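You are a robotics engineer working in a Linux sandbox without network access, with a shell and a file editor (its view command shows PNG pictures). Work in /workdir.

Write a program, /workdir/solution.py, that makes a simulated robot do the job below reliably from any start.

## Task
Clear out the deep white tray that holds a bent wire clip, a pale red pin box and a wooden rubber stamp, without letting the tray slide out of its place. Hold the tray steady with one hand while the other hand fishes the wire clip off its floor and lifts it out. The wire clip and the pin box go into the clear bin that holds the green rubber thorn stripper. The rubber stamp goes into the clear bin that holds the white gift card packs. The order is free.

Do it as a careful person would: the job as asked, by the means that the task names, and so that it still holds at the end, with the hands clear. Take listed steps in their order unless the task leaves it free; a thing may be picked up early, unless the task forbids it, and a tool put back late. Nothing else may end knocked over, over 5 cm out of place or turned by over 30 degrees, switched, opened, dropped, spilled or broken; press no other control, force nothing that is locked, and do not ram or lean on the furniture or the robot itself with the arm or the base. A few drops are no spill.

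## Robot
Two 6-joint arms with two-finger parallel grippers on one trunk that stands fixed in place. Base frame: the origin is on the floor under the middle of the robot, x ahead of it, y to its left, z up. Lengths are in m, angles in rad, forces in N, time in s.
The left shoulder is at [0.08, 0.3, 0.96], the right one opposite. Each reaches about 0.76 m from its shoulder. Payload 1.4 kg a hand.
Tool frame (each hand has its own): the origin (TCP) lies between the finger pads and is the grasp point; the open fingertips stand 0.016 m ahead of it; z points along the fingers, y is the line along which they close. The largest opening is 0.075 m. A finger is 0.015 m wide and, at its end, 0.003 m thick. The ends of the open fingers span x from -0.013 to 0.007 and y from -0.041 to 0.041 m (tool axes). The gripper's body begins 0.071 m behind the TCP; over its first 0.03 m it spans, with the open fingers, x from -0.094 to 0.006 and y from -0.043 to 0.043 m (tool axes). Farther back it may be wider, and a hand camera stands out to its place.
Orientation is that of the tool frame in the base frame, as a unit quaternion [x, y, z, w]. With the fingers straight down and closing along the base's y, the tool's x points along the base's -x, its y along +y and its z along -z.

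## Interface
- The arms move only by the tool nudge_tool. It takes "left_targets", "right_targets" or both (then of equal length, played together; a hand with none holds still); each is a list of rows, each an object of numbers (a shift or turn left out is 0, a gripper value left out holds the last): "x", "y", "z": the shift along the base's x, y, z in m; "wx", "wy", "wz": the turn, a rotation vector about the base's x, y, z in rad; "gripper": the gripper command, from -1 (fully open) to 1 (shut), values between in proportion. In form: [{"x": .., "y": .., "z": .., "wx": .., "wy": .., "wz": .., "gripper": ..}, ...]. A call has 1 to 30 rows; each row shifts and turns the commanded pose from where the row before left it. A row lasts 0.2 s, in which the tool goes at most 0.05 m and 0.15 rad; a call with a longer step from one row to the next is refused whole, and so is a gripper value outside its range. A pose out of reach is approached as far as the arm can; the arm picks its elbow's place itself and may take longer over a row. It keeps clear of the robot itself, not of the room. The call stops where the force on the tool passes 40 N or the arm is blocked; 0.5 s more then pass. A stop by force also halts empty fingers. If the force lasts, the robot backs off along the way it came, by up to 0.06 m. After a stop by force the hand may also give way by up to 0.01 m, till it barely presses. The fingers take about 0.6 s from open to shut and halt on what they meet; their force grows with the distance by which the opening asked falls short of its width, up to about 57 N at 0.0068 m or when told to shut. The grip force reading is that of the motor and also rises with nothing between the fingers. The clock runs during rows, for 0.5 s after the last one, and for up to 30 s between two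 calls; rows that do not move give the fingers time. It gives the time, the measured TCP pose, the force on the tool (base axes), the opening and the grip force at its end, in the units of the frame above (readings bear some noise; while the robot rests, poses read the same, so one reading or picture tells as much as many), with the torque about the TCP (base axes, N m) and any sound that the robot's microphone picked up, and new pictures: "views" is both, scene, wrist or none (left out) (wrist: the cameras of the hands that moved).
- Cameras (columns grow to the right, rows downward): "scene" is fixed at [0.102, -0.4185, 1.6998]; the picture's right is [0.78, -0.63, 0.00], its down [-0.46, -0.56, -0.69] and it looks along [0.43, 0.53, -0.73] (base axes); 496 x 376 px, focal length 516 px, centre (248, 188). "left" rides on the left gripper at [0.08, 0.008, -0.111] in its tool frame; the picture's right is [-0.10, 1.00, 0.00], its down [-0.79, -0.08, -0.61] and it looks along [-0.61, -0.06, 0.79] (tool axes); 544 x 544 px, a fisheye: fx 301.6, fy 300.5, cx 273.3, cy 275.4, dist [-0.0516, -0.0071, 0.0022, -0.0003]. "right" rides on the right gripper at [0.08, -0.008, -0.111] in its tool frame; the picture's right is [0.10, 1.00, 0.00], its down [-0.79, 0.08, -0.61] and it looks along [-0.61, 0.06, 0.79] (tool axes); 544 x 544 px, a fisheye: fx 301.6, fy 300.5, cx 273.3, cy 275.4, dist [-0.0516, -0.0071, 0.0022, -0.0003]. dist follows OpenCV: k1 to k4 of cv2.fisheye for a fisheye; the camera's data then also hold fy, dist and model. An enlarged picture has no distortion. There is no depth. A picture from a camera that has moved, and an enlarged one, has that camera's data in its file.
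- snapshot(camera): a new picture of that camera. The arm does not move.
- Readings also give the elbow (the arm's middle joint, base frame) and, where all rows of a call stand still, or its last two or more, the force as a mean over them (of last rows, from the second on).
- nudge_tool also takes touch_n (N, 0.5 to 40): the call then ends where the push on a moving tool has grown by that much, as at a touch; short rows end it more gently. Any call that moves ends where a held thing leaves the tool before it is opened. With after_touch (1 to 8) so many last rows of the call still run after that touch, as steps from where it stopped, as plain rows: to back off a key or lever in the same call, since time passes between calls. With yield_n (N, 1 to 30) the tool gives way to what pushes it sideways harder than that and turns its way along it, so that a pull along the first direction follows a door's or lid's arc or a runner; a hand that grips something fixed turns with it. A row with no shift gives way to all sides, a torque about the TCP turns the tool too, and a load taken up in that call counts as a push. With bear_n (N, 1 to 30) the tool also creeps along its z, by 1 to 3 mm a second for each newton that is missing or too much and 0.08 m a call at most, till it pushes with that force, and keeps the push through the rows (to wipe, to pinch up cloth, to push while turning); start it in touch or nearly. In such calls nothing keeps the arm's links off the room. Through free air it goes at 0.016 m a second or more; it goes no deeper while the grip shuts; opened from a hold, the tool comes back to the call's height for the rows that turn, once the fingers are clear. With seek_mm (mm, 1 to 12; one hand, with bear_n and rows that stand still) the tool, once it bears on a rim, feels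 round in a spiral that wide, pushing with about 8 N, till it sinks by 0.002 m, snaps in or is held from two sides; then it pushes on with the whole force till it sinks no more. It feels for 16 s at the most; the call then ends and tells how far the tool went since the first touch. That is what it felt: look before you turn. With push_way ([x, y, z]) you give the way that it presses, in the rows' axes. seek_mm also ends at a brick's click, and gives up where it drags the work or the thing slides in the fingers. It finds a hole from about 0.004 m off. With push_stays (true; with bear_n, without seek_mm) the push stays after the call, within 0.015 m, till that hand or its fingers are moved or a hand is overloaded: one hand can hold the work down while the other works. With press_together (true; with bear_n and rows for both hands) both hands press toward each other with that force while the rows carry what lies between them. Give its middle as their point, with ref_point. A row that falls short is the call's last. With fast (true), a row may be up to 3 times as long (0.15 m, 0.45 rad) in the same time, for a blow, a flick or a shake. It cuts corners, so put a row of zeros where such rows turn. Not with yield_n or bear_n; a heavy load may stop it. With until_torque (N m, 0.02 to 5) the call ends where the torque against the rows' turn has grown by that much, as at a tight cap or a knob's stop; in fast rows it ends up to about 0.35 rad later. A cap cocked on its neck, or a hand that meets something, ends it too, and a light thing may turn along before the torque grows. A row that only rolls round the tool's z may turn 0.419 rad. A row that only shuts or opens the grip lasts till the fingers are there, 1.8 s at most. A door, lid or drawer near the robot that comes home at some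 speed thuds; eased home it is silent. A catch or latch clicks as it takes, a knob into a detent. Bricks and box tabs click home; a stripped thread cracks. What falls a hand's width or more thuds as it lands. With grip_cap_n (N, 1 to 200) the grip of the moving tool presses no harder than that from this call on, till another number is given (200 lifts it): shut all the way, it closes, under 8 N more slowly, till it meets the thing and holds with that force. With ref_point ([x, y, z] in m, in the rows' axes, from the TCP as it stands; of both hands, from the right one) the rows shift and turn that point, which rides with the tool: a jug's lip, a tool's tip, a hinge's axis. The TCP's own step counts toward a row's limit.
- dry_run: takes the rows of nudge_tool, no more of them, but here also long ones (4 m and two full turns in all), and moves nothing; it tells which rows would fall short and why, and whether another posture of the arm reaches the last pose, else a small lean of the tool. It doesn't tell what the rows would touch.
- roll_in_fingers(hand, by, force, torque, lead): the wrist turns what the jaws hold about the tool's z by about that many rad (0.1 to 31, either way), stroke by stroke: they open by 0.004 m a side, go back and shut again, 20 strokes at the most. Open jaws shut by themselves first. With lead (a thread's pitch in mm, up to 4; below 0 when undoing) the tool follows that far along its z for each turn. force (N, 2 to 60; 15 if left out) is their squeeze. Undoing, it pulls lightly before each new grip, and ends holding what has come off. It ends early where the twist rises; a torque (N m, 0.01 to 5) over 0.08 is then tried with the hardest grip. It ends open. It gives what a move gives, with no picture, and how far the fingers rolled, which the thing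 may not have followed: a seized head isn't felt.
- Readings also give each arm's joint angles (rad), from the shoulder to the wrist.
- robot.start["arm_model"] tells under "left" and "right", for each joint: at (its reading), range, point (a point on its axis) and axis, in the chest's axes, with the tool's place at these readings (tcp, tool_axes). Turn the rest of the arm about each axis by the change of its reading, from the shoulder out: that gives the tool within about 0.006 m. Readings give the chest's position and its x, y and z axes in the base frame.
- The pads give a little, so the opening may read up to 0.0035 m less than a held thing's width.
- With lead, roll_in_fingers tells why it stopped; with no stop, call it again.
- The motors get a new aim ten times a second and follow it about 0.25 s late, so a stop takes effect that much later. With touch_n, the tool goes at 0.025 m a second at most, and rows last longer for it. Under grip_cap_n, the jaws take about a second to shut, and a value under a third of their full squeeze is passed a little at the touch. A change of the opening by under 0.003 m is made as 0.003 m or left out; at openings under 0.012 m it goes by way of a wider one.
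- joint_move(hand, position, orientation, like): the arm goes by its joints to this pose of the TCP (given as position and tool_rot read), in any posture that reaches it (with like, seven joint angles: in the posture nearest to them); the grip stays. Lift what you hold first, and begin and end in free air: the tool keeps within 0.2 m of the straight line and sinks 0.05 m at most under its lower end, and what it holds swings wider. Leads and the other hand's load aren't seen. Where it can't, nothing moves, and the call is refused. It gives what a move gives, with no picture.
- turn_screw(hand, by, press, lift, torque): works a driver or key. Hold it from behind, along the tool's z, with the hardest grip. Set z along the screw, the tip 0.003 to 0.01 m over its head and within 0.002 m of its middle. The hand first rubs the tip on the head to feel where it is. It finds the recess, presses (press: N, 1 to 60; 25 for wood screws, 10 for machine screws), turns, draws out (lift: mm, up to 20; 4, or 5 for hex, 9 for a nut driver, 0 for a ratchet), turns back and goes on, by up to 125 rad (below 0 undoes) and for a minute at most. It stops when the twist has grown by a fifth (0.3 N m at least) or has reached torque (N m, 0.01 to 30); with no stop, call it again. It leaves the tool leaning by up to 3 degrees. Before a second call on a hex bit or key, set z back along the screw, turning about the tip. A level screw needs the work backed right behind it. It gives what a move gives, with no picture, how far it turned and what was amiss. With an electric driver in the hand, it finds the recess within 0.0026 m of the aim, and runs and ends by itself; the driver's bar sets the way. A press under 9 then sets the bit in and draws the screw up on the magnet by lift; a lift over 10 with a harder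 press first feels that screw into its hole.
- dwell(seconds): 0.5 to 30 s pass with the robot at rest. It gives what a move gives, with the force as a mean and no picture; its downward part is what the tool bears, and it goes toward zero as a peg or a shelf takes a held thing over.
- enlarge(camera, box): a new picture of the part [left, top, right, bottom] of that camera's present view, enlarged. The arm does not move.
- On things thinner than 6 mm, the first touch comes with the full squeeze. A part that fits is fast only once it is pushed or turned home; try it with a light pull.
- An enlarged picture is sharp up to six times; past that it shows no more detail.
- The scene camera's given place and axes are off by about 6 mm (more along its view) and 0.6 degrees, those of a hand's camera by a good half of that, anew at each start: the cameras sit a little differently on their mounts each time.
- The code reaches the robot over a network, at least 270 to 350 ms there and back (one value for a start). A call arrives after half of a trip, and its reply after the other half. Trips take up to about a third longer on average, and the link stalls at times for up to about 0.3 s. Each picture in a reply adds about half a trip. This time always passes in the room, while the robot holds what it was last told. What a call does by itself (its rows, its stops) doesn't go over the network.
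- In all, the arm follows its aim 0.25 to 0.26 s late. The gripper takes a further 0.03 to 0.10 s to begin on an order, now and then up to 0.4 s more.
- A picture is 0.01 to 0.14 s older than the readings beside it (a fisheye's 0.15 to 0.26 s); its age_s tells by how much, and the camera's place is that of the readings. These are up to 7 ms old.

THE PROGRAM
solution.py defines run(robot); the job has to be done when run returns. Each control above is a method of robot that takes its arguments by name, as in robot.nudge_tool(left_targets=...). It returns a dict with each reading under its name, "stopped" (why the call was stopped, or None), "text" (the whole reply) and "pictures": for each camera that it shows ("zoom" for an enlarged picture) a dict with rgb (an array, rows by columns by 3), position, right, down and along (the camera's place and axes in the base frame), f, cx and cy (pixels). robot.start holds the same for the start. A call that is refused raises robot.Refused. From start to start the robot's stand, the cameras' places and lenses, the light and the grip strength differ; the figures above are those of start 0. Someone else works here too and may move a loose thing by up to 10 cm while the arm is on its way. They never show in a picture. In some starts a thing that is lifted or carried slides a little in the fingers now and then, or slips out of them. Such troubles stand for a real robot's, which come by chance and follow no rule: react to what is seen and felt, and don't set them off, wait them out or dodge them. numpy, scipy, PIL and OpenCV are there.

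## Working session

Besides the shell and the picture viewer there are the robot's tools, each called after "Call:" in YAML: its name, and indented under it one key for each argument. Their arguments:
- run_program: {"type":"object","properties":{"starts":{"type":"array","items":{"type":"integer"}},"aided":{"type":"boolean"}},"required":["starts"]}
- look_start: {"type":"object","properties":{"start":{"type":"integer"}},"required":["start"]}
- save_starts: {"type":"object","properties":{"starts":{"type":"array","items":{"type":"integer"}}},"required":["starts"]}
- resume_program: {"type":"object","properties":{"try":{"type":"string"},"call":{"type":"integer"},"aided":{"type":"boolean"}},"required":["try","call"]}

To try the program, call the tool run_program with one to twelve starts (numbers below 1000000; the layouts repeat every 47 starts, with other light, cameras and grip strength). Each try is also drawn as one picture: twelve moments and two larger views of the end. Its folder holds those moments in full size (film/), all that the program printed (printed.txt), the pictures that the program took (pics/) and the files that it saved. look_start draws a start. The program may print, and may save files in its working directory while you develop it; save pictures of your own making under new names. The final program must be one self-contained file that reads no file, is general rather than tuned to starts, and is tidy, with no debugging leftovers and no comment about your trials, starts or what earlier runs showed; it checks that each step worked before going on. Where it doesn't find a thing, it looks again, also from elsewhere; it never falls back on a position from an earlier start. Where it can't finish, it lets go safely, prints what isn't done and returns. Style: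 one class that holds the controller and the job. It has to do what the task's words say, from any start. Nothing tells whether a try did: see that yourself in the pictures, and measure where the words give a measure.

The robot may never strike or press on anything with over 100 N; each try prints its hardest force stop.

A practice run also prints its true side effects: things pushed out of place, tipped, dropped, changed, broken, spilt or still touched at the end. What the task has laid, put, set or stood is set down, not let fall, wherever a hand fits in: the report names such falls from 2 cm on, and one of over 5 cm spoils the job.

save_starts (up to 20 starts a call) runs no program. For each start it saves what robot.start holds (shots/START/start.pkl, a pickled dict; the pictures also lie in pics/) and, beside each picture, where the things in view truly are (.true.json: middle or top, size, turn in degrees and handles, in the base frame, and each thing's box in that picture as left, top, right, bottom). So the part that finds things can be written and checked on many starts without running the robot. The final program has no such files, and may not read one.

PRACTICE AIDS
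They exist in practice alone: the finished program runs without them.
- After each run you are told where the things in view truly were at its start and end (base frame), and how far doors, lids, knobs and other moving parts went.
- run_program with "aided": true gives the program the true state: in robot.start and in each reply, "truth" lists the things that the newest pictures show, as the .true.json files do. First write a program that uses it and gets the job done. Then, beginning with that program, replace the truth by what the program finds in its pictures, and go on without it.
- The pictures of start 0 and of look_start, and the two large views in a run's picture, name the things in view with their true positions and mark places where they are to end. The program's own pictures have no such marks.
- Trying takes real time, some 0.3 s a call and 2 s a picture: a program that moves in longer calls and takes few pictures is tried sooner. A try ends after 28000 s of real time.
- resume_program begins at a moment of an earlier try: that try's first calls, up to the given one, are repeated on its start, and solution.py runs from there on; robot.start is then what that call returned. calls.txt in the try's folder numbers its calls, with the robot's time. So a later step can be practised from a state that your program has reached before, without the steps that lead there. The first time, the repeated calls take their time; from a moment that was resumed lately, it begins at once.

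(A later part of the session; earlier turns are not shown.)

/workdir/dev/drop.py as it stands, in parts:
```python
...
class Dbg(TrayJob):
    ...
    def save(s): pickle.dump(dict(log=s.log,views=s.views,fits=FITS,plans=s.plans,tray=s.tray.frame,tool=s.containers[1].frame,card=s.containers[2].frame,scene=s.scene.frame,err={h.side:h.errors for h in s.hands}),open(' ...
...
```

Call:
run_program:
  starts: [53,54,56,57,59,60,62,63,65,66]

```text
start 53: the program ran to its end; ended at 413 s after 176 calls; force stops 0; side effects: none; picture: runs/024_start53/film.png
truly, at the start (base frame, m): rubber stamp middle [0.54, -0.005, 0.943], turned 0.0 degrees; card bin middle [0.56, -0.135, 0.934], turned 90.0 degrees; ribbon tray middle [0.54, 0.07, 0.936], turned 90.0 degrees; bent wire clip middle [0.547, 0.125, 0.913], turned 90.0 degrees; tool bin middle [0.56, 0.285, 0.934], turned 90.0 degrees; pin box middle [0.54, 0.055, 0.924], turned 0.0 degrees; gold ring middle [0.529, -0.179, 0.912], turned -150.0 degrees; lace roll middle [0.488, 0.325, 0.921], turned 89.0 degrees; gold ring middle [0.528, -0.165, 0.915], turned -90.0 degrees; gold ring middle [0.527, -0.156, 0.909], turned 150.0 degrees; gold ring middle [0.529, -0.156, 0.912], turned -130.0 degrees; ring tub middle [0.54, -0.167, 0.926], turned 90.0 degrees; gold ring middle [0.552, -0.17, 0.915], turned -110.0 degrees; gold ring middle [0.551, -0.156, 0.912], turned -170.0 degrees; gift card pack middle [0.54, -0.128, 0.942], turned 90.0 degrees; thorn stripper middle [0.549, 0.286, 0.906], turned 89.0 degrees
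truly, at the end (base frame, m): rubber stamp middle [0.608, -0.151, 0.943], turned 72.0 degrees; card bin middle [0.56, -0.135, 0.934], turned 90.0 degrees; ribbon tray middle [0.54, 0.07, 0.936], turned 90.0 degrees; bent wire clip middle [0.545, 0.277, 0.917], turned 34.0 degrees; tool bin middle [0.56, 0.285, 0.934], turned 90.0 degrees; pin box middle [0.542, 0.257, 0.93], turned -8.0 degrees; lace roll middle [0.488, 0.325, 0.921], turned 89.0 degrees; thorn stripper middle [0.549, 0.286, 0.906], turned 89.0 degrees; gold ring middle [0.529, -0.179, 0.912], turned -150.0 degrees; gold ring middle [0.527, -0.179, 0.909], turned 130.0 degrees; gold ring middle [0.528, -0.166, 0.915], turned -90.0 degrees; ring tub middle [0.54, -0.167, 0.926], turned 90.0 degrees; gold ring middle [0.529, -0.157, 0.912], turned -130.0 degrees; gold ring middle [0.527, -0.157, 0.909], turned 150.0 degrees; gold ring middle [0.551, -0.179, 0.912], turned 170.0 degrees; gold ring middle [0.553, -0.179, 0.909], turned 90.0 degrees
Done: the rubber stamp into the bin with the gift cards.
Done: the wire clip into the bin with the thorn stripper.
Done: the pin box into the bin with the thorn stripper.

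start 54: the program ran to its end; ended at 433 s after 179 calls; force stops 0; side effects: none; picture: runs/024_start54/film.png
truly, at the start (base frame, m): rubber stamp middle [0.54, -0.105, 0.943], turned 0.0 degrees; card bin middle [0.56, -0.235, 0.934], turned 90.0 degrees; ribbon tray middle [0.54, -0.03, 0.936], turned 90.0 degrees; bent wire clip middle [0.547, 0.025, 0.913], turned 90.0 degrees; tool bin middle [0.56, 0.185, 0.934], turned 90.0 degrees; pin box middle [0.54, -0.045, 0.924], turned 0.0 degrees; lace roll middle [0.488, 0.225, 0.921], turned 89.0 degrees; gold ring middle [0.527, -0.256, 0.909], turned 150.0 degrees; gold ring middle [0.528, -0.265, 0.915], turned -90.0 degrees; gold ring middle [0.529, -0.256, 0.912], turned -130.0 degrees; ring tub middle [0.54, -0.267, 0.926], turned 90.0 degrees; gift card pack middle [0.54, -0.228, 0.942], turned 90.0 degrees; gift card pack middle [0.54, -0.211, 0.947], turned 90.0 degrees; thorn stripper middle [0.549, 0.186, 0.906], turned 89.0 degrees; stub wire bundle middle [0.584, 0.243, 0.909], turned 90.0 degrees; key bunch middle [0.603, -0.351, 0.908], turned 0.0 degrees
truly, at the end (base frame, m): rubber stamp middle [0.603, -0.221, 0.943], turned -59.0 degrees; card bin middle [0.56, -0.235, 0.934], turned 90.0 degrees; ribbon tray middle [0.538, -0.03, 0.936], turned 90.0 degrees; bent wire clip middle [0.556, 0.207, 0.918], turned -3.0 degrees; tool bin middle [0.561, 0.185, 0.934], turned 90.0 degrees; pin box middle [0.539, 0.164, 0.928], turned -14.0 degrees; lace roll middle [0.489, 0.225, 0.921], turned 89.0 degrees; gold ring middle [0.528, -0.266, 0.915], turned -90.0 degrees; gold ring middle [0.529, -0.279, 0.912], turned -150.0 degrees; gold ring middle [0.527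, -0.279, 0.909], turned 130.0 degrees; gift card pack middle [0.54, -0.228, 0.942], turned 90.0 degrees; gold ring middle [0.529, -0.256, 0.912], turned -130.0 degrees; ring tub middle [0.54, -0.267, 0.926], turned 90.0 degrees; gift card pack middle [0.54, -0.211, 0.947], turned 90.0 degrees; gold ring middle [0.552, -0.27, 0.915], turned -110.0 degrees; thorn stripper middle [0.551, 0.186, 0.906], turned 89.0 degrees
truly, parts that move: split ring turns from -110 (shut) to 110 (open) degrees: -0.4 at the start, -0.4 to -0.4 on the way, -0.4 at the end; door key turns from -150 (shut) to 150 (open) degrees: 0 at the start, 0 to 0 on the way, 0 at the end
Done: the rubber stamp into the bin with the gift cards.
Done: the wire clip into the bin with the thorn stripper.
Done: the pin box into the bin with the thorn stripper.

start 56: the program ran to its end; ended at 415 s after 175 calls; force stops 0; side effects: none; picture: runs/024_start56/film.png
truly, at the start (base frame, m): rubber stamp middle [0.54, -0.005, 0.943], turned 0.0 degrees; card bin middle [0.56, -0.135, 0.934], turned 90.0 degrees; ribbon tray middle [0.54, 0.07, 0.936], turned 90.0 degrees; bent wire clip middle [0.547, 0.125, 0.913], turned 90.0 degrees; tool bin middle [0.56, 0.285, 0.934], turned 90.0 degrees; pin box middle [0.54, 0.055, 0.924], turned 0.0 degrees; gold ring middle [0.529, -0.179, 0.912], turned -150.0 degrees; lace roll middle [0.488, 0.325, 0.921], turned 89.0 degrees; gold ring middle [0.528, -0.165, 0.915], turned -90.0 degrees; gold ring middle [0.527, -0.156, 0.909], turned 150.0 degrees; gold ring middle [0.529, -0.156, 0.912], turned -130.0 degrees; ring tub middle [0.54, -0.167, 0.926], turned 90.0 degrees; key bunch middle [0.603, -0.251, 0.908], turned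 0.0 degrees; gift card pack middle [0.54, -0.128, 0.942], turned 90.0 degrees; thorn stripper middle [0.549, 0.286, 0.906], turned 89.0 degrees; gift card pack middle [0.54, -0.111, 0.947], turned 90.0 degrees
truly, at the end (base frame, m): rubber stamp middle [0.609, -0.152, 0.943], turned 67.0 degrees; card bin middle [0.56, -0.135, 0.934], turned 90.0 degrees; ribbon tray middle [0.54, 0.07, 0.936], turned 90.0 degrees; bent wire clip middle [0.548, 0.296, 0.918], turned 15.0 degrees; tool bin middle [0.56, 0.285, 0.934], turned 90.0 degrees; pin box middle [0.533, 0.265, 0.928], turned -12.0 degrees; lace roll middle [0.488, 0.325, 0.921], turned 89.0 degrees; thorn stripper middle [0.55, 0.285, 0.906], turned 89.0 degrees; gold ring middle [0.529, -0.179, 0.912], turned -150.0 degrees; gold ring middle [0.527, -0.179, 0.909], turned 130.0 degrees; gold ring middle [0.528, -0.166, 0.915], turned -90.0 degrees; ring tub middle [0.54, -0.167, 0.926], turned 90.0 degrees; gold ring middle [0.527, -0.157, 0.909], turned 150.0 degrees; gold ring middle [0.551, -0.179, 0.912], turned 170.0 degrees; gold ring middle [0.553, -0.179, 0.909], turned 90.0 degrees; gold ring middle [0.552, -0.17, 0.915], turned -110.0 degrees
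truly, parts that move: door key turns from -150 (shut) to 150 (open) degrees: 0 at the start, 0 to 0 on the way, 0 at the end
Done: the rubber stamp into the bin with the gift cards.
Done: the wire clip into the bin with the thorn stripper.
Done: the pin box into the bin with the thorn stripper.

start 57: the program ran to its end; ended at 503 s after 207 calls; force stops 0; side effects: none; picture: runs/024_start57/film.png
truly, at the start (base frame, m): rubber stamp middle [0.54, -0.105, 0.943], turned 0.0 degrees; card bin middle [0.56, -0.235, 0.934], turned 90.0 degrees; ribbon tray middle [0.54, -0.03, 0.936], turned 90.0 degrees; bent wire clip middle [0.547, 0.025, 0.913], turned 90.0 degrees; tool bin middle [0.56, 0.185, 0.934], turned 90.0 degrees; pin box middle [0.54, -0.045, 0.924], turned 0.0 degrees; lace roll middle [0.488, 0.225, 0.921], turned 89.0 degrees; gold ring middle [0.528, -0.265, 0.915], turned -90.0 degrees; gold ring middle [0.529, -0.256, 0.912], turned -130.0 degrees; ring tub middle [0.54, -0.267, 0.926], turned 90.0 degrees; gift card pack middle [0.54, -0.228, 0.942], turned 90.0 degrees; gift card pack middle [0.54, -0.211, 0.947], turned 90.0 degrees; thorn stripper middle [0.549, 0.186, 0.906], turned 89.0 degrees; stub wire bundle middle [0.584, 0.243, 0.909], turned 90.0 degrees; key bunch middle [0.603, -0.351, 0.908], turned 0.0 degrees; wire paddle middle [0.612, 0.185, 0.912], turned 89.0 degrees
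truly, at the end (base frame, m): rubber stamp middle [0.604, -0.222, 0.943], turned -67.0 degrees; card bin middle [0.56, -0.235, 0.934], turned 90.0 degrees; ribbon tray middle [0.538, -0.029, 0.936], turned 91.0 degrees; bent wire clip middle [0.549, 0.197, 0.918], turned 14.0 degrees; tool bin middle [0.56, 0.185, 0.934], turned 90.0 degrees; pin box middle [0.54, 0.167, 0.928], turned -13.0 degrees; lace roll middle [0.488, 0.225, 0.921], turned 89.0 degrees; gold ring middle [0.528, -0.265, 0.915], turned -90.0 degrees; gold ring middle [0.529, -0.279, 0.912], turned -150.0 degrees; gold ring middle [0.527, -0.279, 0.909], turned 130.0 degrees; gift card pack middle [0.54, -0.228, 0.942], turned 90.0 degrees; gold ring middle [0.527, -0.256, 0.909], turned 150.0 degrees; gift card pack middle [0.54, -0.211, 0.947], turned 90.0 degrees; ring tub middle [0.54, -0.267, 0.926], turned 90.0 degrees; gold ring middle [0.552, -0.27, 0.915], turned -110.0 degrees; gold ring middle [0.551, -0.279, 0.912], turned 170.0 degrees
truly, parts that move: door key turns from -150 (shut) to 150 (open) degrees: 0 at the start, 0 to 0 on the way, 0 at the end; door key turns from -150 (shut) to 150 (open) degrees: 0 at the start, 0 to 0 on the way, 0 at the end
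Setback: the fingers missed the wire clip.
Done: the rubber stamp into the bin with the gift cards.
Done: the wire clip into the bin with the thorn stripper.
Done: the pin box into the bin with the thorn stripper.

start 59: the program ran to its end; ended at 424 s after 175 calls; force stops 0; side effects: none; picture: runs/024_start59/film.png
truly, at the start (base frame, m): rubber stamp middle [0.54, -0.005, 0.943], turned 0.0 degrees; card bin middle [0.56, -0.135, 0.934], turned 90.0 degrees; ribbon tray middle [0.54, 0.07, 0.936], turned 90.0 degrees; bent wire clip middle [0.547, 0.125, 0.913], turned 90.0 degrees; tool bin middle [0.56, 0.285, 0.934], turned 90.0 degrees; pin box middle [0.54, 0.055, 0.924], turned 0.0 degrees; gold ring middle [0.527, -0.179, 0.909], turned 130.0 degrees; gold ring middle [0.529, -0.179, 0.912], turned -150.0 degrees; lace roll middle [0.488, 0.325, 0.921], turned 89.0 degrees; gold ring middle [0.528, -0.165, 0.915], turned -90.0 degrees; gold ring middle [0.527, -0.156, 0.909], turned 150.0 degrees; gold ring middle [0.529, -0.156, 0.912], turned -130.0 degrees; gold ring middle [0.551, -0.179, 0.912], turned 170.0 degrees; ring tub middle [0.54, -0.167, 0.926], turned 90.0 degrees; gold ring middle [0.552, -0.17, 0.915], turned -110.0 degrees; key bunch middle [0.603, -0.251, 0.908], turned 0.0 degrees
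truly, at the end (base frame, m): rubber stamp middle [0.608, -0.146, 0.943], turned -70.0 degrees; card bin middle [0.56, -0.135, 0.934], turned 90.0 degrees; ribbon tray middle [0.541, 0.07, 0.936], turned 90.0 degrees; bent wire clip middle [0.534, 0.285, 0.918], turned 32.0 degrees; tool bin middle [0.56, 0.285, 0.934], turned 90.0 degrees; pin box middle [0.531, 0.26, 0.93], turned -10.0 degrees; lace roll middle [0.488, 0.325, 0.921], turned 89.0 degrees; thorn stripper middle [0.55, 0.286, 0.906], turned 89.0 degrees; gold ring middle [0.529, -0.179, 0.912], turned -150.0 degrees; gold ring middle [0.527, -0.179, 0.909], turned 130.0 degrees; gold ring middle [0.528, -0.166, 0.915], turned -90.0 degrees; ring tub middle [0.54, -0.167, 0.926], turned 90.0 degrees; gold ring middle [0.529, -0.156, 0.912], turned -130.0 degrees; gold ring middle [0.527, -0.157, 0.909], turned 150.0 degrees; gift card pack middle [0.54, -0.128, 0.942], turned 90.0 degrees; stub wire bundle middle [0.584, 0.343, 0.909], turned 90.0 degrees
truly, parts that move: door key turns from -150 (shut) to 150 (open) degrees: 0 at the start, 0 to 0 on the way, -0 at the end; door key turns from -150 (shut) to 150 (open) degrees: 0 at the start, 0 to 0 on the way, 0 at the end
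Done: the rubber stamp into the bin with the gift cards.
Done: the wire clip into the bin with the thorn stripper.
Done: the pin box into the bin with the thorn stripper.

start 60: the program ran to its end; ended at 585 s after 254 calls; force stops 0; side effects: none; picture: runs/024_start60/film.png
truly, at the start (base frame, m): rubber stamp middle [0.54, -0.105, 0.943], turned 0.0 degrees; card bin middle [0.56, -0.235, 0.934], turned 90.0 degrees; ribbon tray middle [0.54, -0.03, 0.936], turned 90.0 degrees; bent wire clip middle [0.547, 0.025, 0.913], turned 90.0 degrees; tool bin middle [0.56, 0.185, 0.934], turned 90.0 degrees; pin box middle [0.54, -0.045, 0.924], turned 0.0 degrees; lace roll middle [0.488, 0.225, 0.921], turned 89.0 degrees; gold ring middle [0.527, -0.256, 0.909], turned 150.0 degrees; gold ring middle [0.528, -0.265, 0.915], turned -90.0 degrees; gold ring middle [0.529, -0.256, 0.912], turned -130.0 degrees; ring tub middle [0.54, -0.267, 0.926], turned 90.0 degrees; gold ring middle [0.552, -0.27, 0.915], turned -110.0 degrees; gold ring middle [0.551, -0.256, 0.912], turned -170.0 degrees; gift card pack middle [0.54, -0.228, 0.942], turned 90.0 degrees; gift card pack middle [0.54, -0.211, 0.947], turned 90.0 degrees; thorn stripper middle [0.549, 0.186, 0.906], turned 89.0 degrees
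truly, at the end (base frame, m): rubber stamp middle [0.609, -0.229, 0.943], turned -67.0 degrees; card bin middle [0.56, -0.235, 0.934], turned 90.0 degrees; ribbon tray middle [0.538, -0.029, 0.936], turned 90.0 degrees; bent wire clip middle [0.529, 0.196, 0.918], turned 58.0 degrees; tool bin middle [0.559, 0.185, 0.934], turned 90.0 degrees; pin box middle [0.534, 0.166, 0.93], turned -10.0 degrees; lace roll middle [0.487, 0.226, 0.921], turned 89.0 degrees; gold ring middle [0.528, -0.266, 0.915], turned -90.0 degrees; gold ring middle [0.529, -0.279, 0.912], turned -150.0 degrees; gold ring middle [0.527, -0.279, 0.909], turned 130.0 degrees; gift card pack middle [0.54, -0.228, 0.942], turned 90.0 degrees; gold ring middle [0.529, -0.256, 0.912], turned -130.0 degrees; gold ring middle [0.527, -0.257, 0.909], turned 150.0 degrees; gift card pack middle [0.54, -0.211, 0.947], turned 90.0 degrees; ring tub middle [0.54, -0.267, 0.926], turned 90.0 degrees; gold ring middle [0.552, -0.27, 0.915], turned -110.0 degrees
Setback: the left arm stopped: out of reach.
Done: the rubber stamp into the bin with the gift cards.
Done: the wire clip into the bin with the thorn stripper.
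Done: the pin box into the bin with the thorn stripper.

start 62: the program ran to its end; ended at 421 s after 176 calls; force stops 0; side effects: none; picture: runs/024_start62/film.png
truly, at the start (base frame, m): rubber stamp middle [0.54, -0.005, 0.943], turned 0.0 degrees; card bin middle [0.56, -0.135, 0.934], turned 90.0 degrees; ribbon tray middle [0.54, 0.07, 0.936], turned 90.0 degrees; bent wire clip middle [0.547, 0.125, 0.913], turned 90.0 degrees; tool bin middle [0.56, 0.285, 0.934], turned 90.0 degrees; pin box middle [0.54, 0.055, 0.924], turned 0.0 degrees; gold ring middle [0.527, -0.179, 0.909], turned 130.0 degrees; gold ring middle [0.529, -0.179, 0.912], turned -150.0 degrees; lace roll middle [0.488, 0.325, 0.921], turned 89.0 degrees; gold ring middle [0.528, -0.165, 0.915], turned -90.0 degrees; gold ring middle [0.527, -0.156, 0.909], turned 150.0 degrees; gold ring middle [0.529, -0.156, 0.912], turned -130.0 degrees; gold ring middle [0.551, -0.179, 0.912], turned 170.0 degrees; ring tub middle [0.54, -0.167, 0.926], turned 90.0 degrees; gold ring middle [0.552, -0.17, 0.915], turned -110.0 degrees; key bunch middle [0.603, -0.251, 0.908], turned 0.0 degrees
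truly, at the end (base frame, m): rubber stamp middle [0.61, -0.149, 0.943], turned -69.0 degrees; card bin middle [0.56, -0.135, 0.934], turned 90.0 degrees; ribbon tray middle [0.539, 0.07, 0.936], turned 90.0 degrees; bent wire clip middle [0.55, 0.301, 0.918], turned 12.0 degrees; tool bin middle [0.56, 0.285, 0.934], turned 90.0 degrees; pin box middle [0.537, 0.263, 0.928], turned -14.0 degrees; lace roll middle [0.488, 0.325, 0.921], turned 89.0 degrees; thorn stripper middle [0.55, 0.286, 0.906], turned 89.0 degrees; gold ring middle [0.529, -0.179, 0.912], turned -150.0 degrees; gold ring middle [0.527, -0.179, 0.909], turned 130.0 degrees; gold ring middle [0.528, -0.165, 0.915], turned -90.0 degrees; ring tub middle [0.54, -0.167, 0.926], turned 90.0 degrees; gold ring middle [0.551, -0.179, 0.912], turned 170.0 degrees; gift card pack middle [0.54, -0.128, 0.942], turned 90.0 degrees; gold ring middle [0.552, -0.17, 0.915], turned -110.0 degrees; gold ring middle [0.553, -0.179, 0.909], turned 90.0 degrees
Done: the rubber stamp into the bin with the gift cards.
Done: the wire clip into the bin with the thorn stripper.
Done: the pin box into the bin with the thorn stripper.

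start 63: the program ran to its end; ended at 416 s after 173 calls; force stops 0; side effects: none; picture: runs/024_start63/film.png
truly, at the start (base frame, m): rubber stamp middle [0.54, -0.105, 0.943], turned 0.0 degrees; card bin middle [0.56, -0.235, 0.934], turned 90.0 degrees; ribbon tray middle [0.54, -0.03, 0.936], turned 90.0 degrees; bent wire clip middle [0.547, 0.025, 0.913], turned 90.0 degrees; tool bin middle [0.56, 0.185, 0.934], turned 90.0 degrees; pin box middle [0.54, -0.045, 0.924], turned 0.0 degrees; lace roll middle [0.488, 0.225, 0.921], turned 89.0 degrees; gold ring middle [0.529, -0.279, 0.912], turned -150.0 degrees; gold ring middle [0.528, -0.265, 0.915], turned -90.0 degrees; gold ring middle [0.529, -0.256, 0.912], turned -130.0 degrees; ring tub middle [0.54, -0.267, 0.926], turned 90.0 degrees; gold ring middle [0.551, -0.279, 0.912], turned 170.0 degrees; gold ring middle [0.552, -0.27, 0.915], turned -110.0 degrees; gold ring middle [0.551, -0.256, 0.912], turned -170.0 degrees; gift card pack middle [0.54, -0.228, 0.942], turned 90.0 degrees; gift card pack middle [0.54, -0.211, 0.947], turned 90.0 degrees
truly, at the end (base frame, m): rubber stamp middle [0.61, -0.223, 0.943], turned -76.0 degrees; card bin middle [0.56, -0.235, 0.934], turned 90.0 degrees; ribbon tray middle [0.539, -0.03, 0.936], turned 90.0 degrees; bent wire clip middle [0.545, 0.198, 0.918], turned 14.0 degrees; tool bin middle [0.56, 0.185, 0.934], turned 90.0 degrees; pin box middle [0.543, 0.16, 0.928], turned -14.0 degrees; lace roll middle [0.488, 0.225, 0.921], turned 89.0 degrees; gold ring middle [0.528, -0.266, 0.915], turned -90.0 degrees; gold ring middle [0.529, -0.279, 0.912], turned -150.0 degrees; gold ring middle [0.527, -0.279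, 0.909], turned 130.0 degrees; gift card pack middle [0.54, -0.228, 0.942], turned 90.0 degrees; gold ring middle [0.529, -0.256, 0.912], turned -130.0 degrees; gold ring middle [0.527, -0.257, 0.909], turned 150.0 degrees; ring tub middle [0.54, -0.267, 0.926], turned 90.0 degrees; gift card pack middle [0.54, -0.211, 0.947], turned 90.0 degrees; gold ring middle [0.552, -0.27, 0.915], turned -110.0 degrees
Done: the rubber stamp into the bin with the gift cards.
Done: the wire clip into the bin with the thorn stripper.
Done: the pin box into the bin with the thorn stripper.

start 65: the program ran to its end; ended at 425 s after 183 calls; force stops 0; side effects: none; picture: runs/024_start65/film.png
truly, at the start (base frame, m): rubber stamp middle [0.54, -0.005, 0.943], turned 0.0 degrees; card bin middle [0.56, -0.135, 0.934], turned 90.0 degrees; ribbon tray middle [0.54, 0.07, 0.936], turned 90.0 degrees; bent wire clip middle [0.547, 0.125, 0.913], turned 90.0 degrees; tool bin middle [0.56, 0.285, 0.934], turned 90.0 degrees; pin box middle [0.54, 0.055, 0.924], turned 0.0 degrees; gold ring middle [0.527, -0.179, 0.909], turned 130.0 degrees; gold ring middle [0.529, -0.179, 0.912], turned -150.0 degrees; lace roll middle [0.488, 0.325, 0.921], turned 89.0 degrees; gold ring middle [0.528, -0.165, 0.915], turned -90.0 degrees; gold ring middle [0.527, -0.156, 0.909], turned 150.0 degrees; gold ring middle [0.529, -0.156, 0.912], turned -130.0 degrees; ring tub middle [0.54, -0.167, 0.926], turned 90.0 degrees; gold ring middle [0.552, -0.17, 0.915], turned -110.0 degrees; key bunch middle [0.603, -0.251, 0.908], turned 0.0 degrees; gold ring middle [0.551, -0.156, 0.912], turned -170.0 degrees
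truly, at the end (base frame, m): rubber stamp middle [0.607, -0.121, 0.943], turned -64.0 degrees; card bin middle [0.56, -0.135, 0.934], turned 90.0 degrees; ribbon tray middle [0.539, 0.069, 0.936], turned 90.0 degrees; bent wire clip middle [0.553, 0.306, 0.918], turned 1.0 degrees; tool bin middle [0.56, 0.285, 0.934], turned 90.0 degrees; pin box middle [0.534, 0.265, 0.928], turned -13.0 degrees; lace roll middle [0.488, 0.325, 0.921], turned 89.0 degrees; thorn stripper middle [0.55, 0.285, 0.906], turned 90.0 degrees; gold ring middle [0.528, -0.165, 0.915], turned -90.0 degrees; ring tub middle [0.54, -0.167, 0.926], turned 90.0 degrees; gold ring middle [0.529, -0.156, 0.912], turned -130.0 degrees; gift card pack middle [0.54, -0.128, 0.942], turned 90.0 degrees; stub wire bundle middle [0.584, 0.343, 0.909], turned 90.0 degrees; gift card pack middle [0.54, -0.111, 0.947], turned 90.0 degrees; key bunch middle [0.603, -0.251, 0.908], turned 0.0 degrees; wire paddle middle [0.612, 0.285, 0.912], turned 89.0 degrees
truly, parts that move: split ring turns from -110 (shut) to 110 (open) degrees: -0.4 at the start, -0.4 to -0.4 on the way, -0.4 at the end; door key turns from -150 (shut) to 150 (open) degrees: 0 at the start, 0 to 0 on the way, 0 at the end
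Done: the rubber stamp into the bin with the gift cards.
Done: the wire clip into the bin with the thorn stripper.
Done: the pin box into the bin with the thorn stripper.

start 66: the program ran to its end; ended at 650 s after 272 calls; force stops 0; side effects: none; picture: runs/024_start66/film.png
truly, at the start (base frame, m): rubber stamp middle [0.54, -0.105, 0.943], turned 0.0 degrees; card bin middle [0.56, -0.235, 0.934], turned 90.0 degrees; ribbon tray middle [0.54, -0.03, 0.936], turned 90.0 degrees; bent wire clip middle [0.547, 0.025, 0.913], turned 90.0 degrees; tool bin middle [0.56, 0.185, 0.934], turned 90.0 degrees; pin box middle [0.54, -0.045, 0.924], turned 0.0 degrees; lace roll middle [0.488, 0.225, 0.921], turned 89.0 degrees; gold ring middle [0.527, -0.256, 0.909], turned 150.0 degrees; gold ring middle [0.528, -0.265, 0.915], turned -90.0 degrees; gold ring middle [0.529, -0.256, 0.912], turned -130.0 degrees; ring tub middle [0.54, -0.267, 0.926], turned 90.0 degrees; gift card pack middle [0.54, -0.228, 0.942], turned 90.0 degrees; gift card pack middle [0.54, -0.211, 0.947], turned 90.0 degrees; thorn stripper middle [0.549, 0.186, 0.906], turned 89.0 degrees; stub wire bundle middle [0.584, 0.243, 0.909], turned 90.0 degrees; key bunch middle [0.603, -0.351, 0.908], turned 0.0 degrees
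truly, at the end (base frame, m): rubber stamp middle [0.608, -0.223, 0.943], turned -67.0 degrees; card bin middle [0.56, -0.235, 0.934], turned 90.0 degrees; ribbon tray middle [0.541, -0.03, 0.936], turned 91.0 degrees; bent wire clip middle [0.523, 0.189, 0.918], turned 37.0 degrees; tool bin middle [0.56, 0.185, 0.934], turned 90.0 degrees; pin box middle [0.551, 0.165, 0.929], turned -8.0 degrees; lace roll middle [0.488, 0.225, 0.921], turned 89.0 degrees; gold ring middle [0.529, -0.279, 0.912], turned -150.0 degrees; gold ring middle [0.528, -0.266, 0.915], turned -90.0 degrees; gold ring middle [0.527, -0.279, 0.909], turned 130.0 degrees; gold ring middle [0.529, -0.256, 0.912], turned -130.0 degrees; gold ring middle [0.527, -0.257, 0.909], turned 150.0 degrees; gift card pack middle [0.54, -0.228, 0.942], turned 90.0 degrees; ring tub middle [0.54, -0.267, 0.926], turned 90.0 degrees; gift card pack middle [0.54, -0.211, 0.947], turned 90.0 degrees; gold ring middle [0.551, -0.279, 0.912], turned 170.0 degrees
truly, parts that move: split ring turns from -110 (shut) to 110 (open) degrees: -0.4 at the start, -0.4 to -0.4 on the way, -0.4 at the end; door key turns from -150 (shut) to 150 (open) degrees: 0 at the start, 0 to 0 on the way, 0 at the end
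Setback: the wire clip has slid too far in the fingers.
Setback: the fingers missed the wire clip.
Done: the rubber stamp into the bin with the gift cards.
Done: the wire clip into the bin with the thorn stripper.
Done: the pin box into the bin with the thorn stripper.
```

View /workdir/runs/024_start66/film.png

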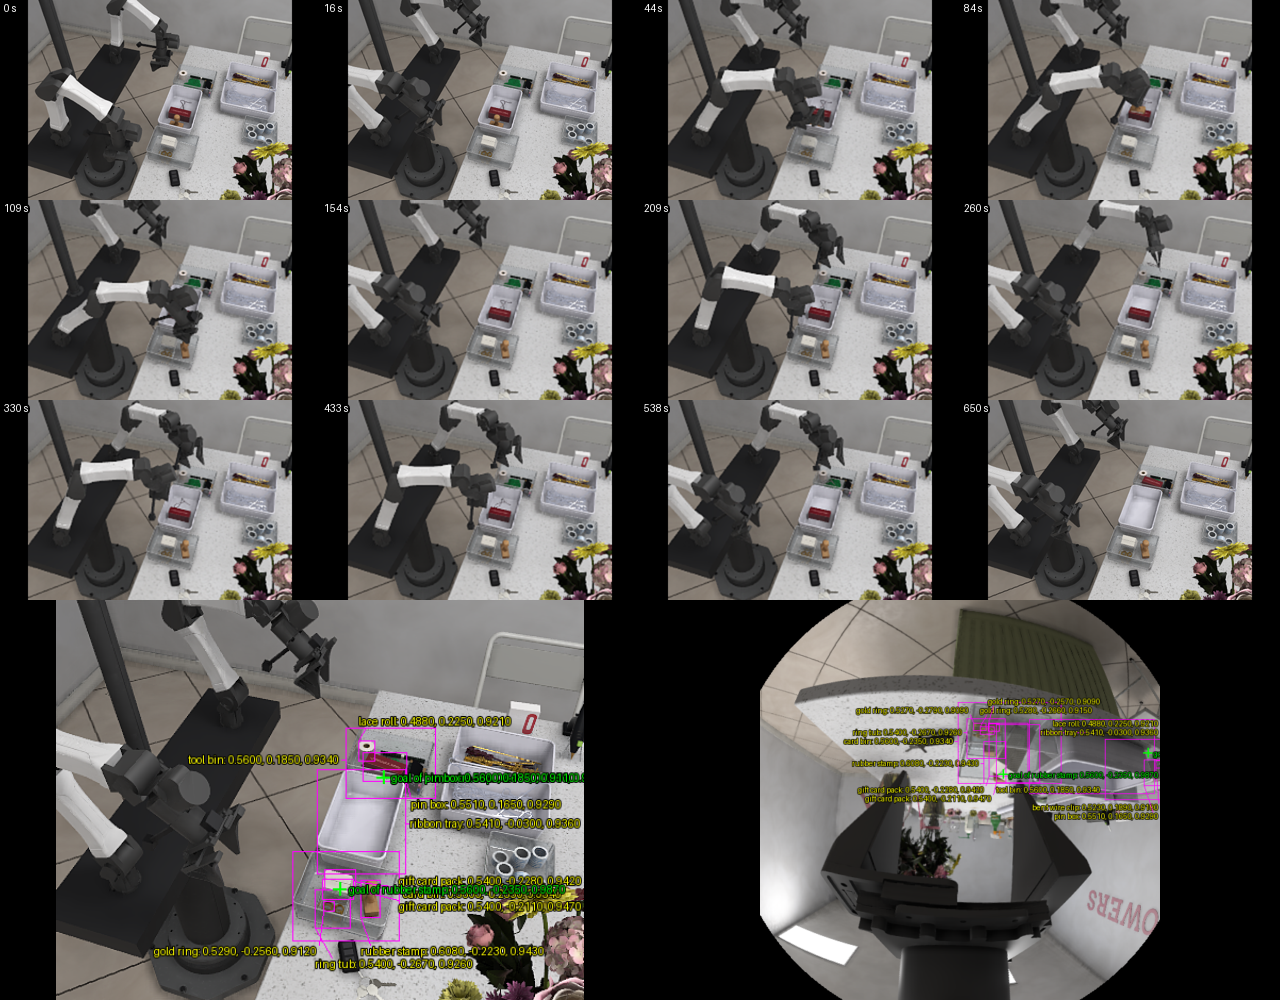

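View /workdir/runs/024_start60/film.png

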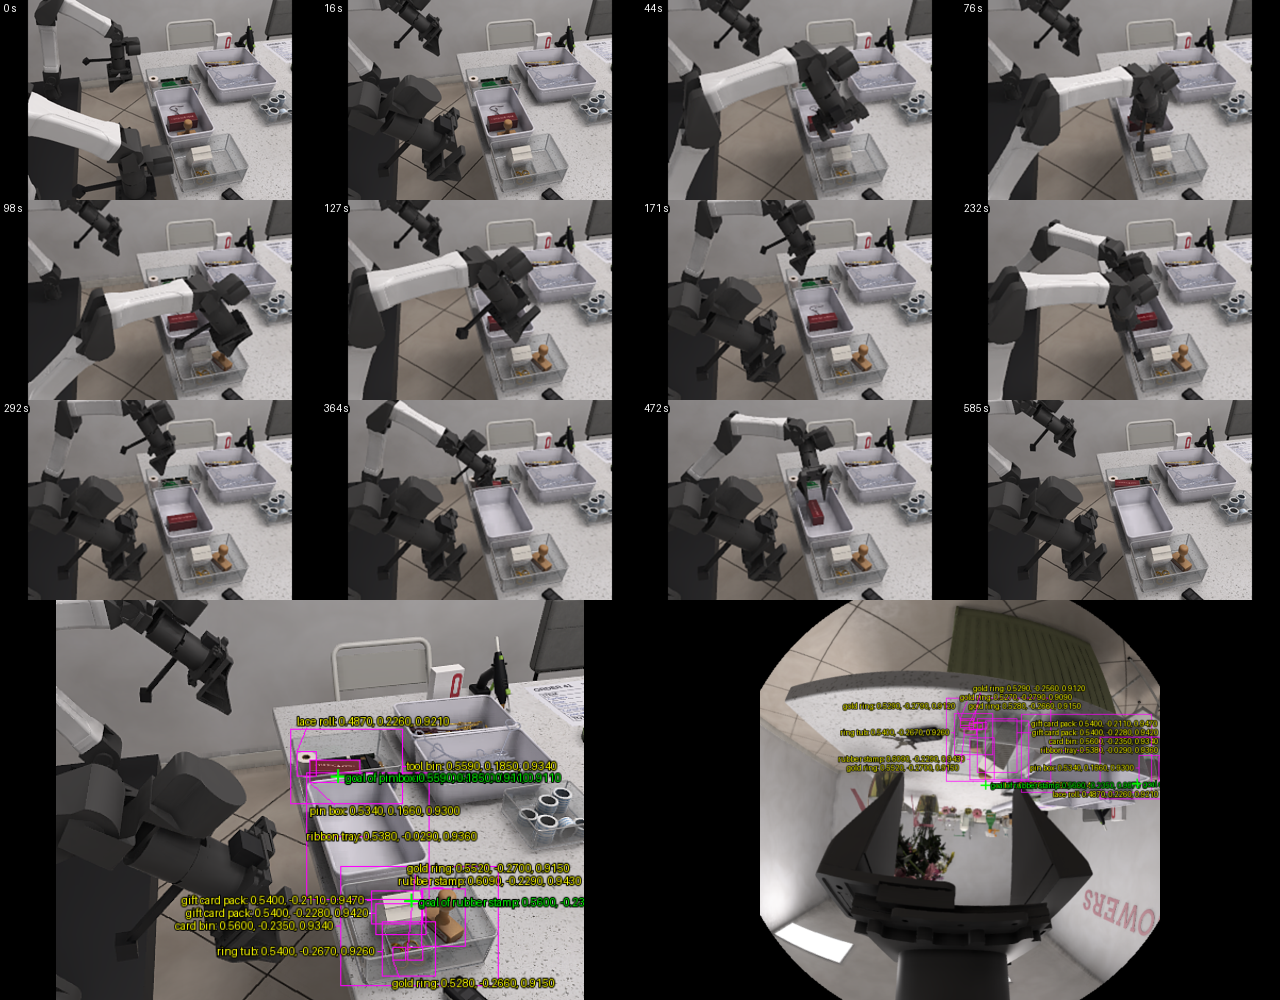

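```bash
cd /workdir; for d in runs/023_start* runs/024_start*; do echo "== $d: $(grep -v '^Done' $d/printed.txt | tr '\n' '|')"; done; ls runs/024_start66; ls runs/024_start66/film; head -5 runs/024_start66/calls.txt
```

```text
== runs/023_start31: Setback: the rubber stamp seems to have been moved.|
== runs/023_start32: 
== runs/023_start33: Setback: the left arm stopped: stopped in row 5 (left hand): the held thing left the tool; the commanded pose is now the measured one.|Setback: the left arm stopped: stopped in row 5 (left hand): the held thing left the tool; the commanded pose is now the measured one.|Setback: the left arm stopped: stopped in row 6 (left hand): the held thing left the tool; the commanded pose is now the measured one.|
== runs/023_start34: 
== runs/023_start35: 
== runs/023_start36: 
== runs/023_start37: 
== runs/023_start38: 
== runs/023_start39: 
== runs/023_start40: 
== runs/023_start41: 
== runs/023_start42: 
== runs/024_start53: 
== runs/024_start54: 
== runs/024_start56: 
== runs/024_start57: Setback: the fingers missed the wire clip.|
== runs/024_start59: 
== runs/024_start60: Setback: the left arm stopped: out of reach.|
== runs/024_start62: 
== runs/024_start63: 
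== runs/024_start65: 
== runs/024_start66: Setback: the wire clip has slid too far in the fingers.|Setback: the fingers missed the wire clip.|
calls.txt
film
film.png
pics
printed.txt
solution.py
00_0s.png
01_16s.png
02_44s.png
03_84s.png
04_109s.png
05_154s.png
06_209s.png
07_260s.png
08_330s.png
09_433s.png
10_538s.png
11_650s.png
1 2.8 s nudge_tool
2 4.8 s nudge_tool
3 7.7 s nudge_tool
4 9.8 s nudge_tool
5 10.1 s snapshot
```

```bash
cd /workdir; ls runs/024_start60/film; ls runs/023_start33/film; cmp solution.py runs/024_start60/solution.py && cmp solution.py runs/023_start33/solution.py && echo same; grep -n -i -E "left the tool|stop" runs/023_start33/calls.txt | head; python3 - <<'E'
from PIL import Image
import glob
fs=[glob.glob('runs/024_start60/film/07_*')[0], glob.glob('runs/024_start60/film/10_*')[0], glob.glob('runs/024_start66/film/09_*')[0], glob.glob('runs/024_start66/film/11_*')[0]]
ims=[Image.open(f).convert('RGB') for f in fs]
w,h=ims[0].size; print(w,h)
s=640/w
ims=[i.resize((640,int(h*s)),Image.LANCZOS) for i in ims]
o=Image.new('RGB',(1280,2*ims[0].size[1]))
for k,i in enumerate(ims): o.paste(i,((k%2)*640,(k//2)*i.size[1]))
o.save('/tmp/check_hold.png')
E
```

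```text
00_0s.png
01_16s.png
02_44s.png
03_76s.png
04_98s.png
05_127s.png
06_171s.png
07_232s.png
08_292s.png
09_364s.png
10_472s.png
11_585s.png
00_0s.png
01_16s.png
02_45s.png
03_77s.png
04_100s.png
05_133s.png
06_208s.png
07_262s.png
08_324s.png
09_415s.png
10_525s.png
11_645s.png
same
640 400
```

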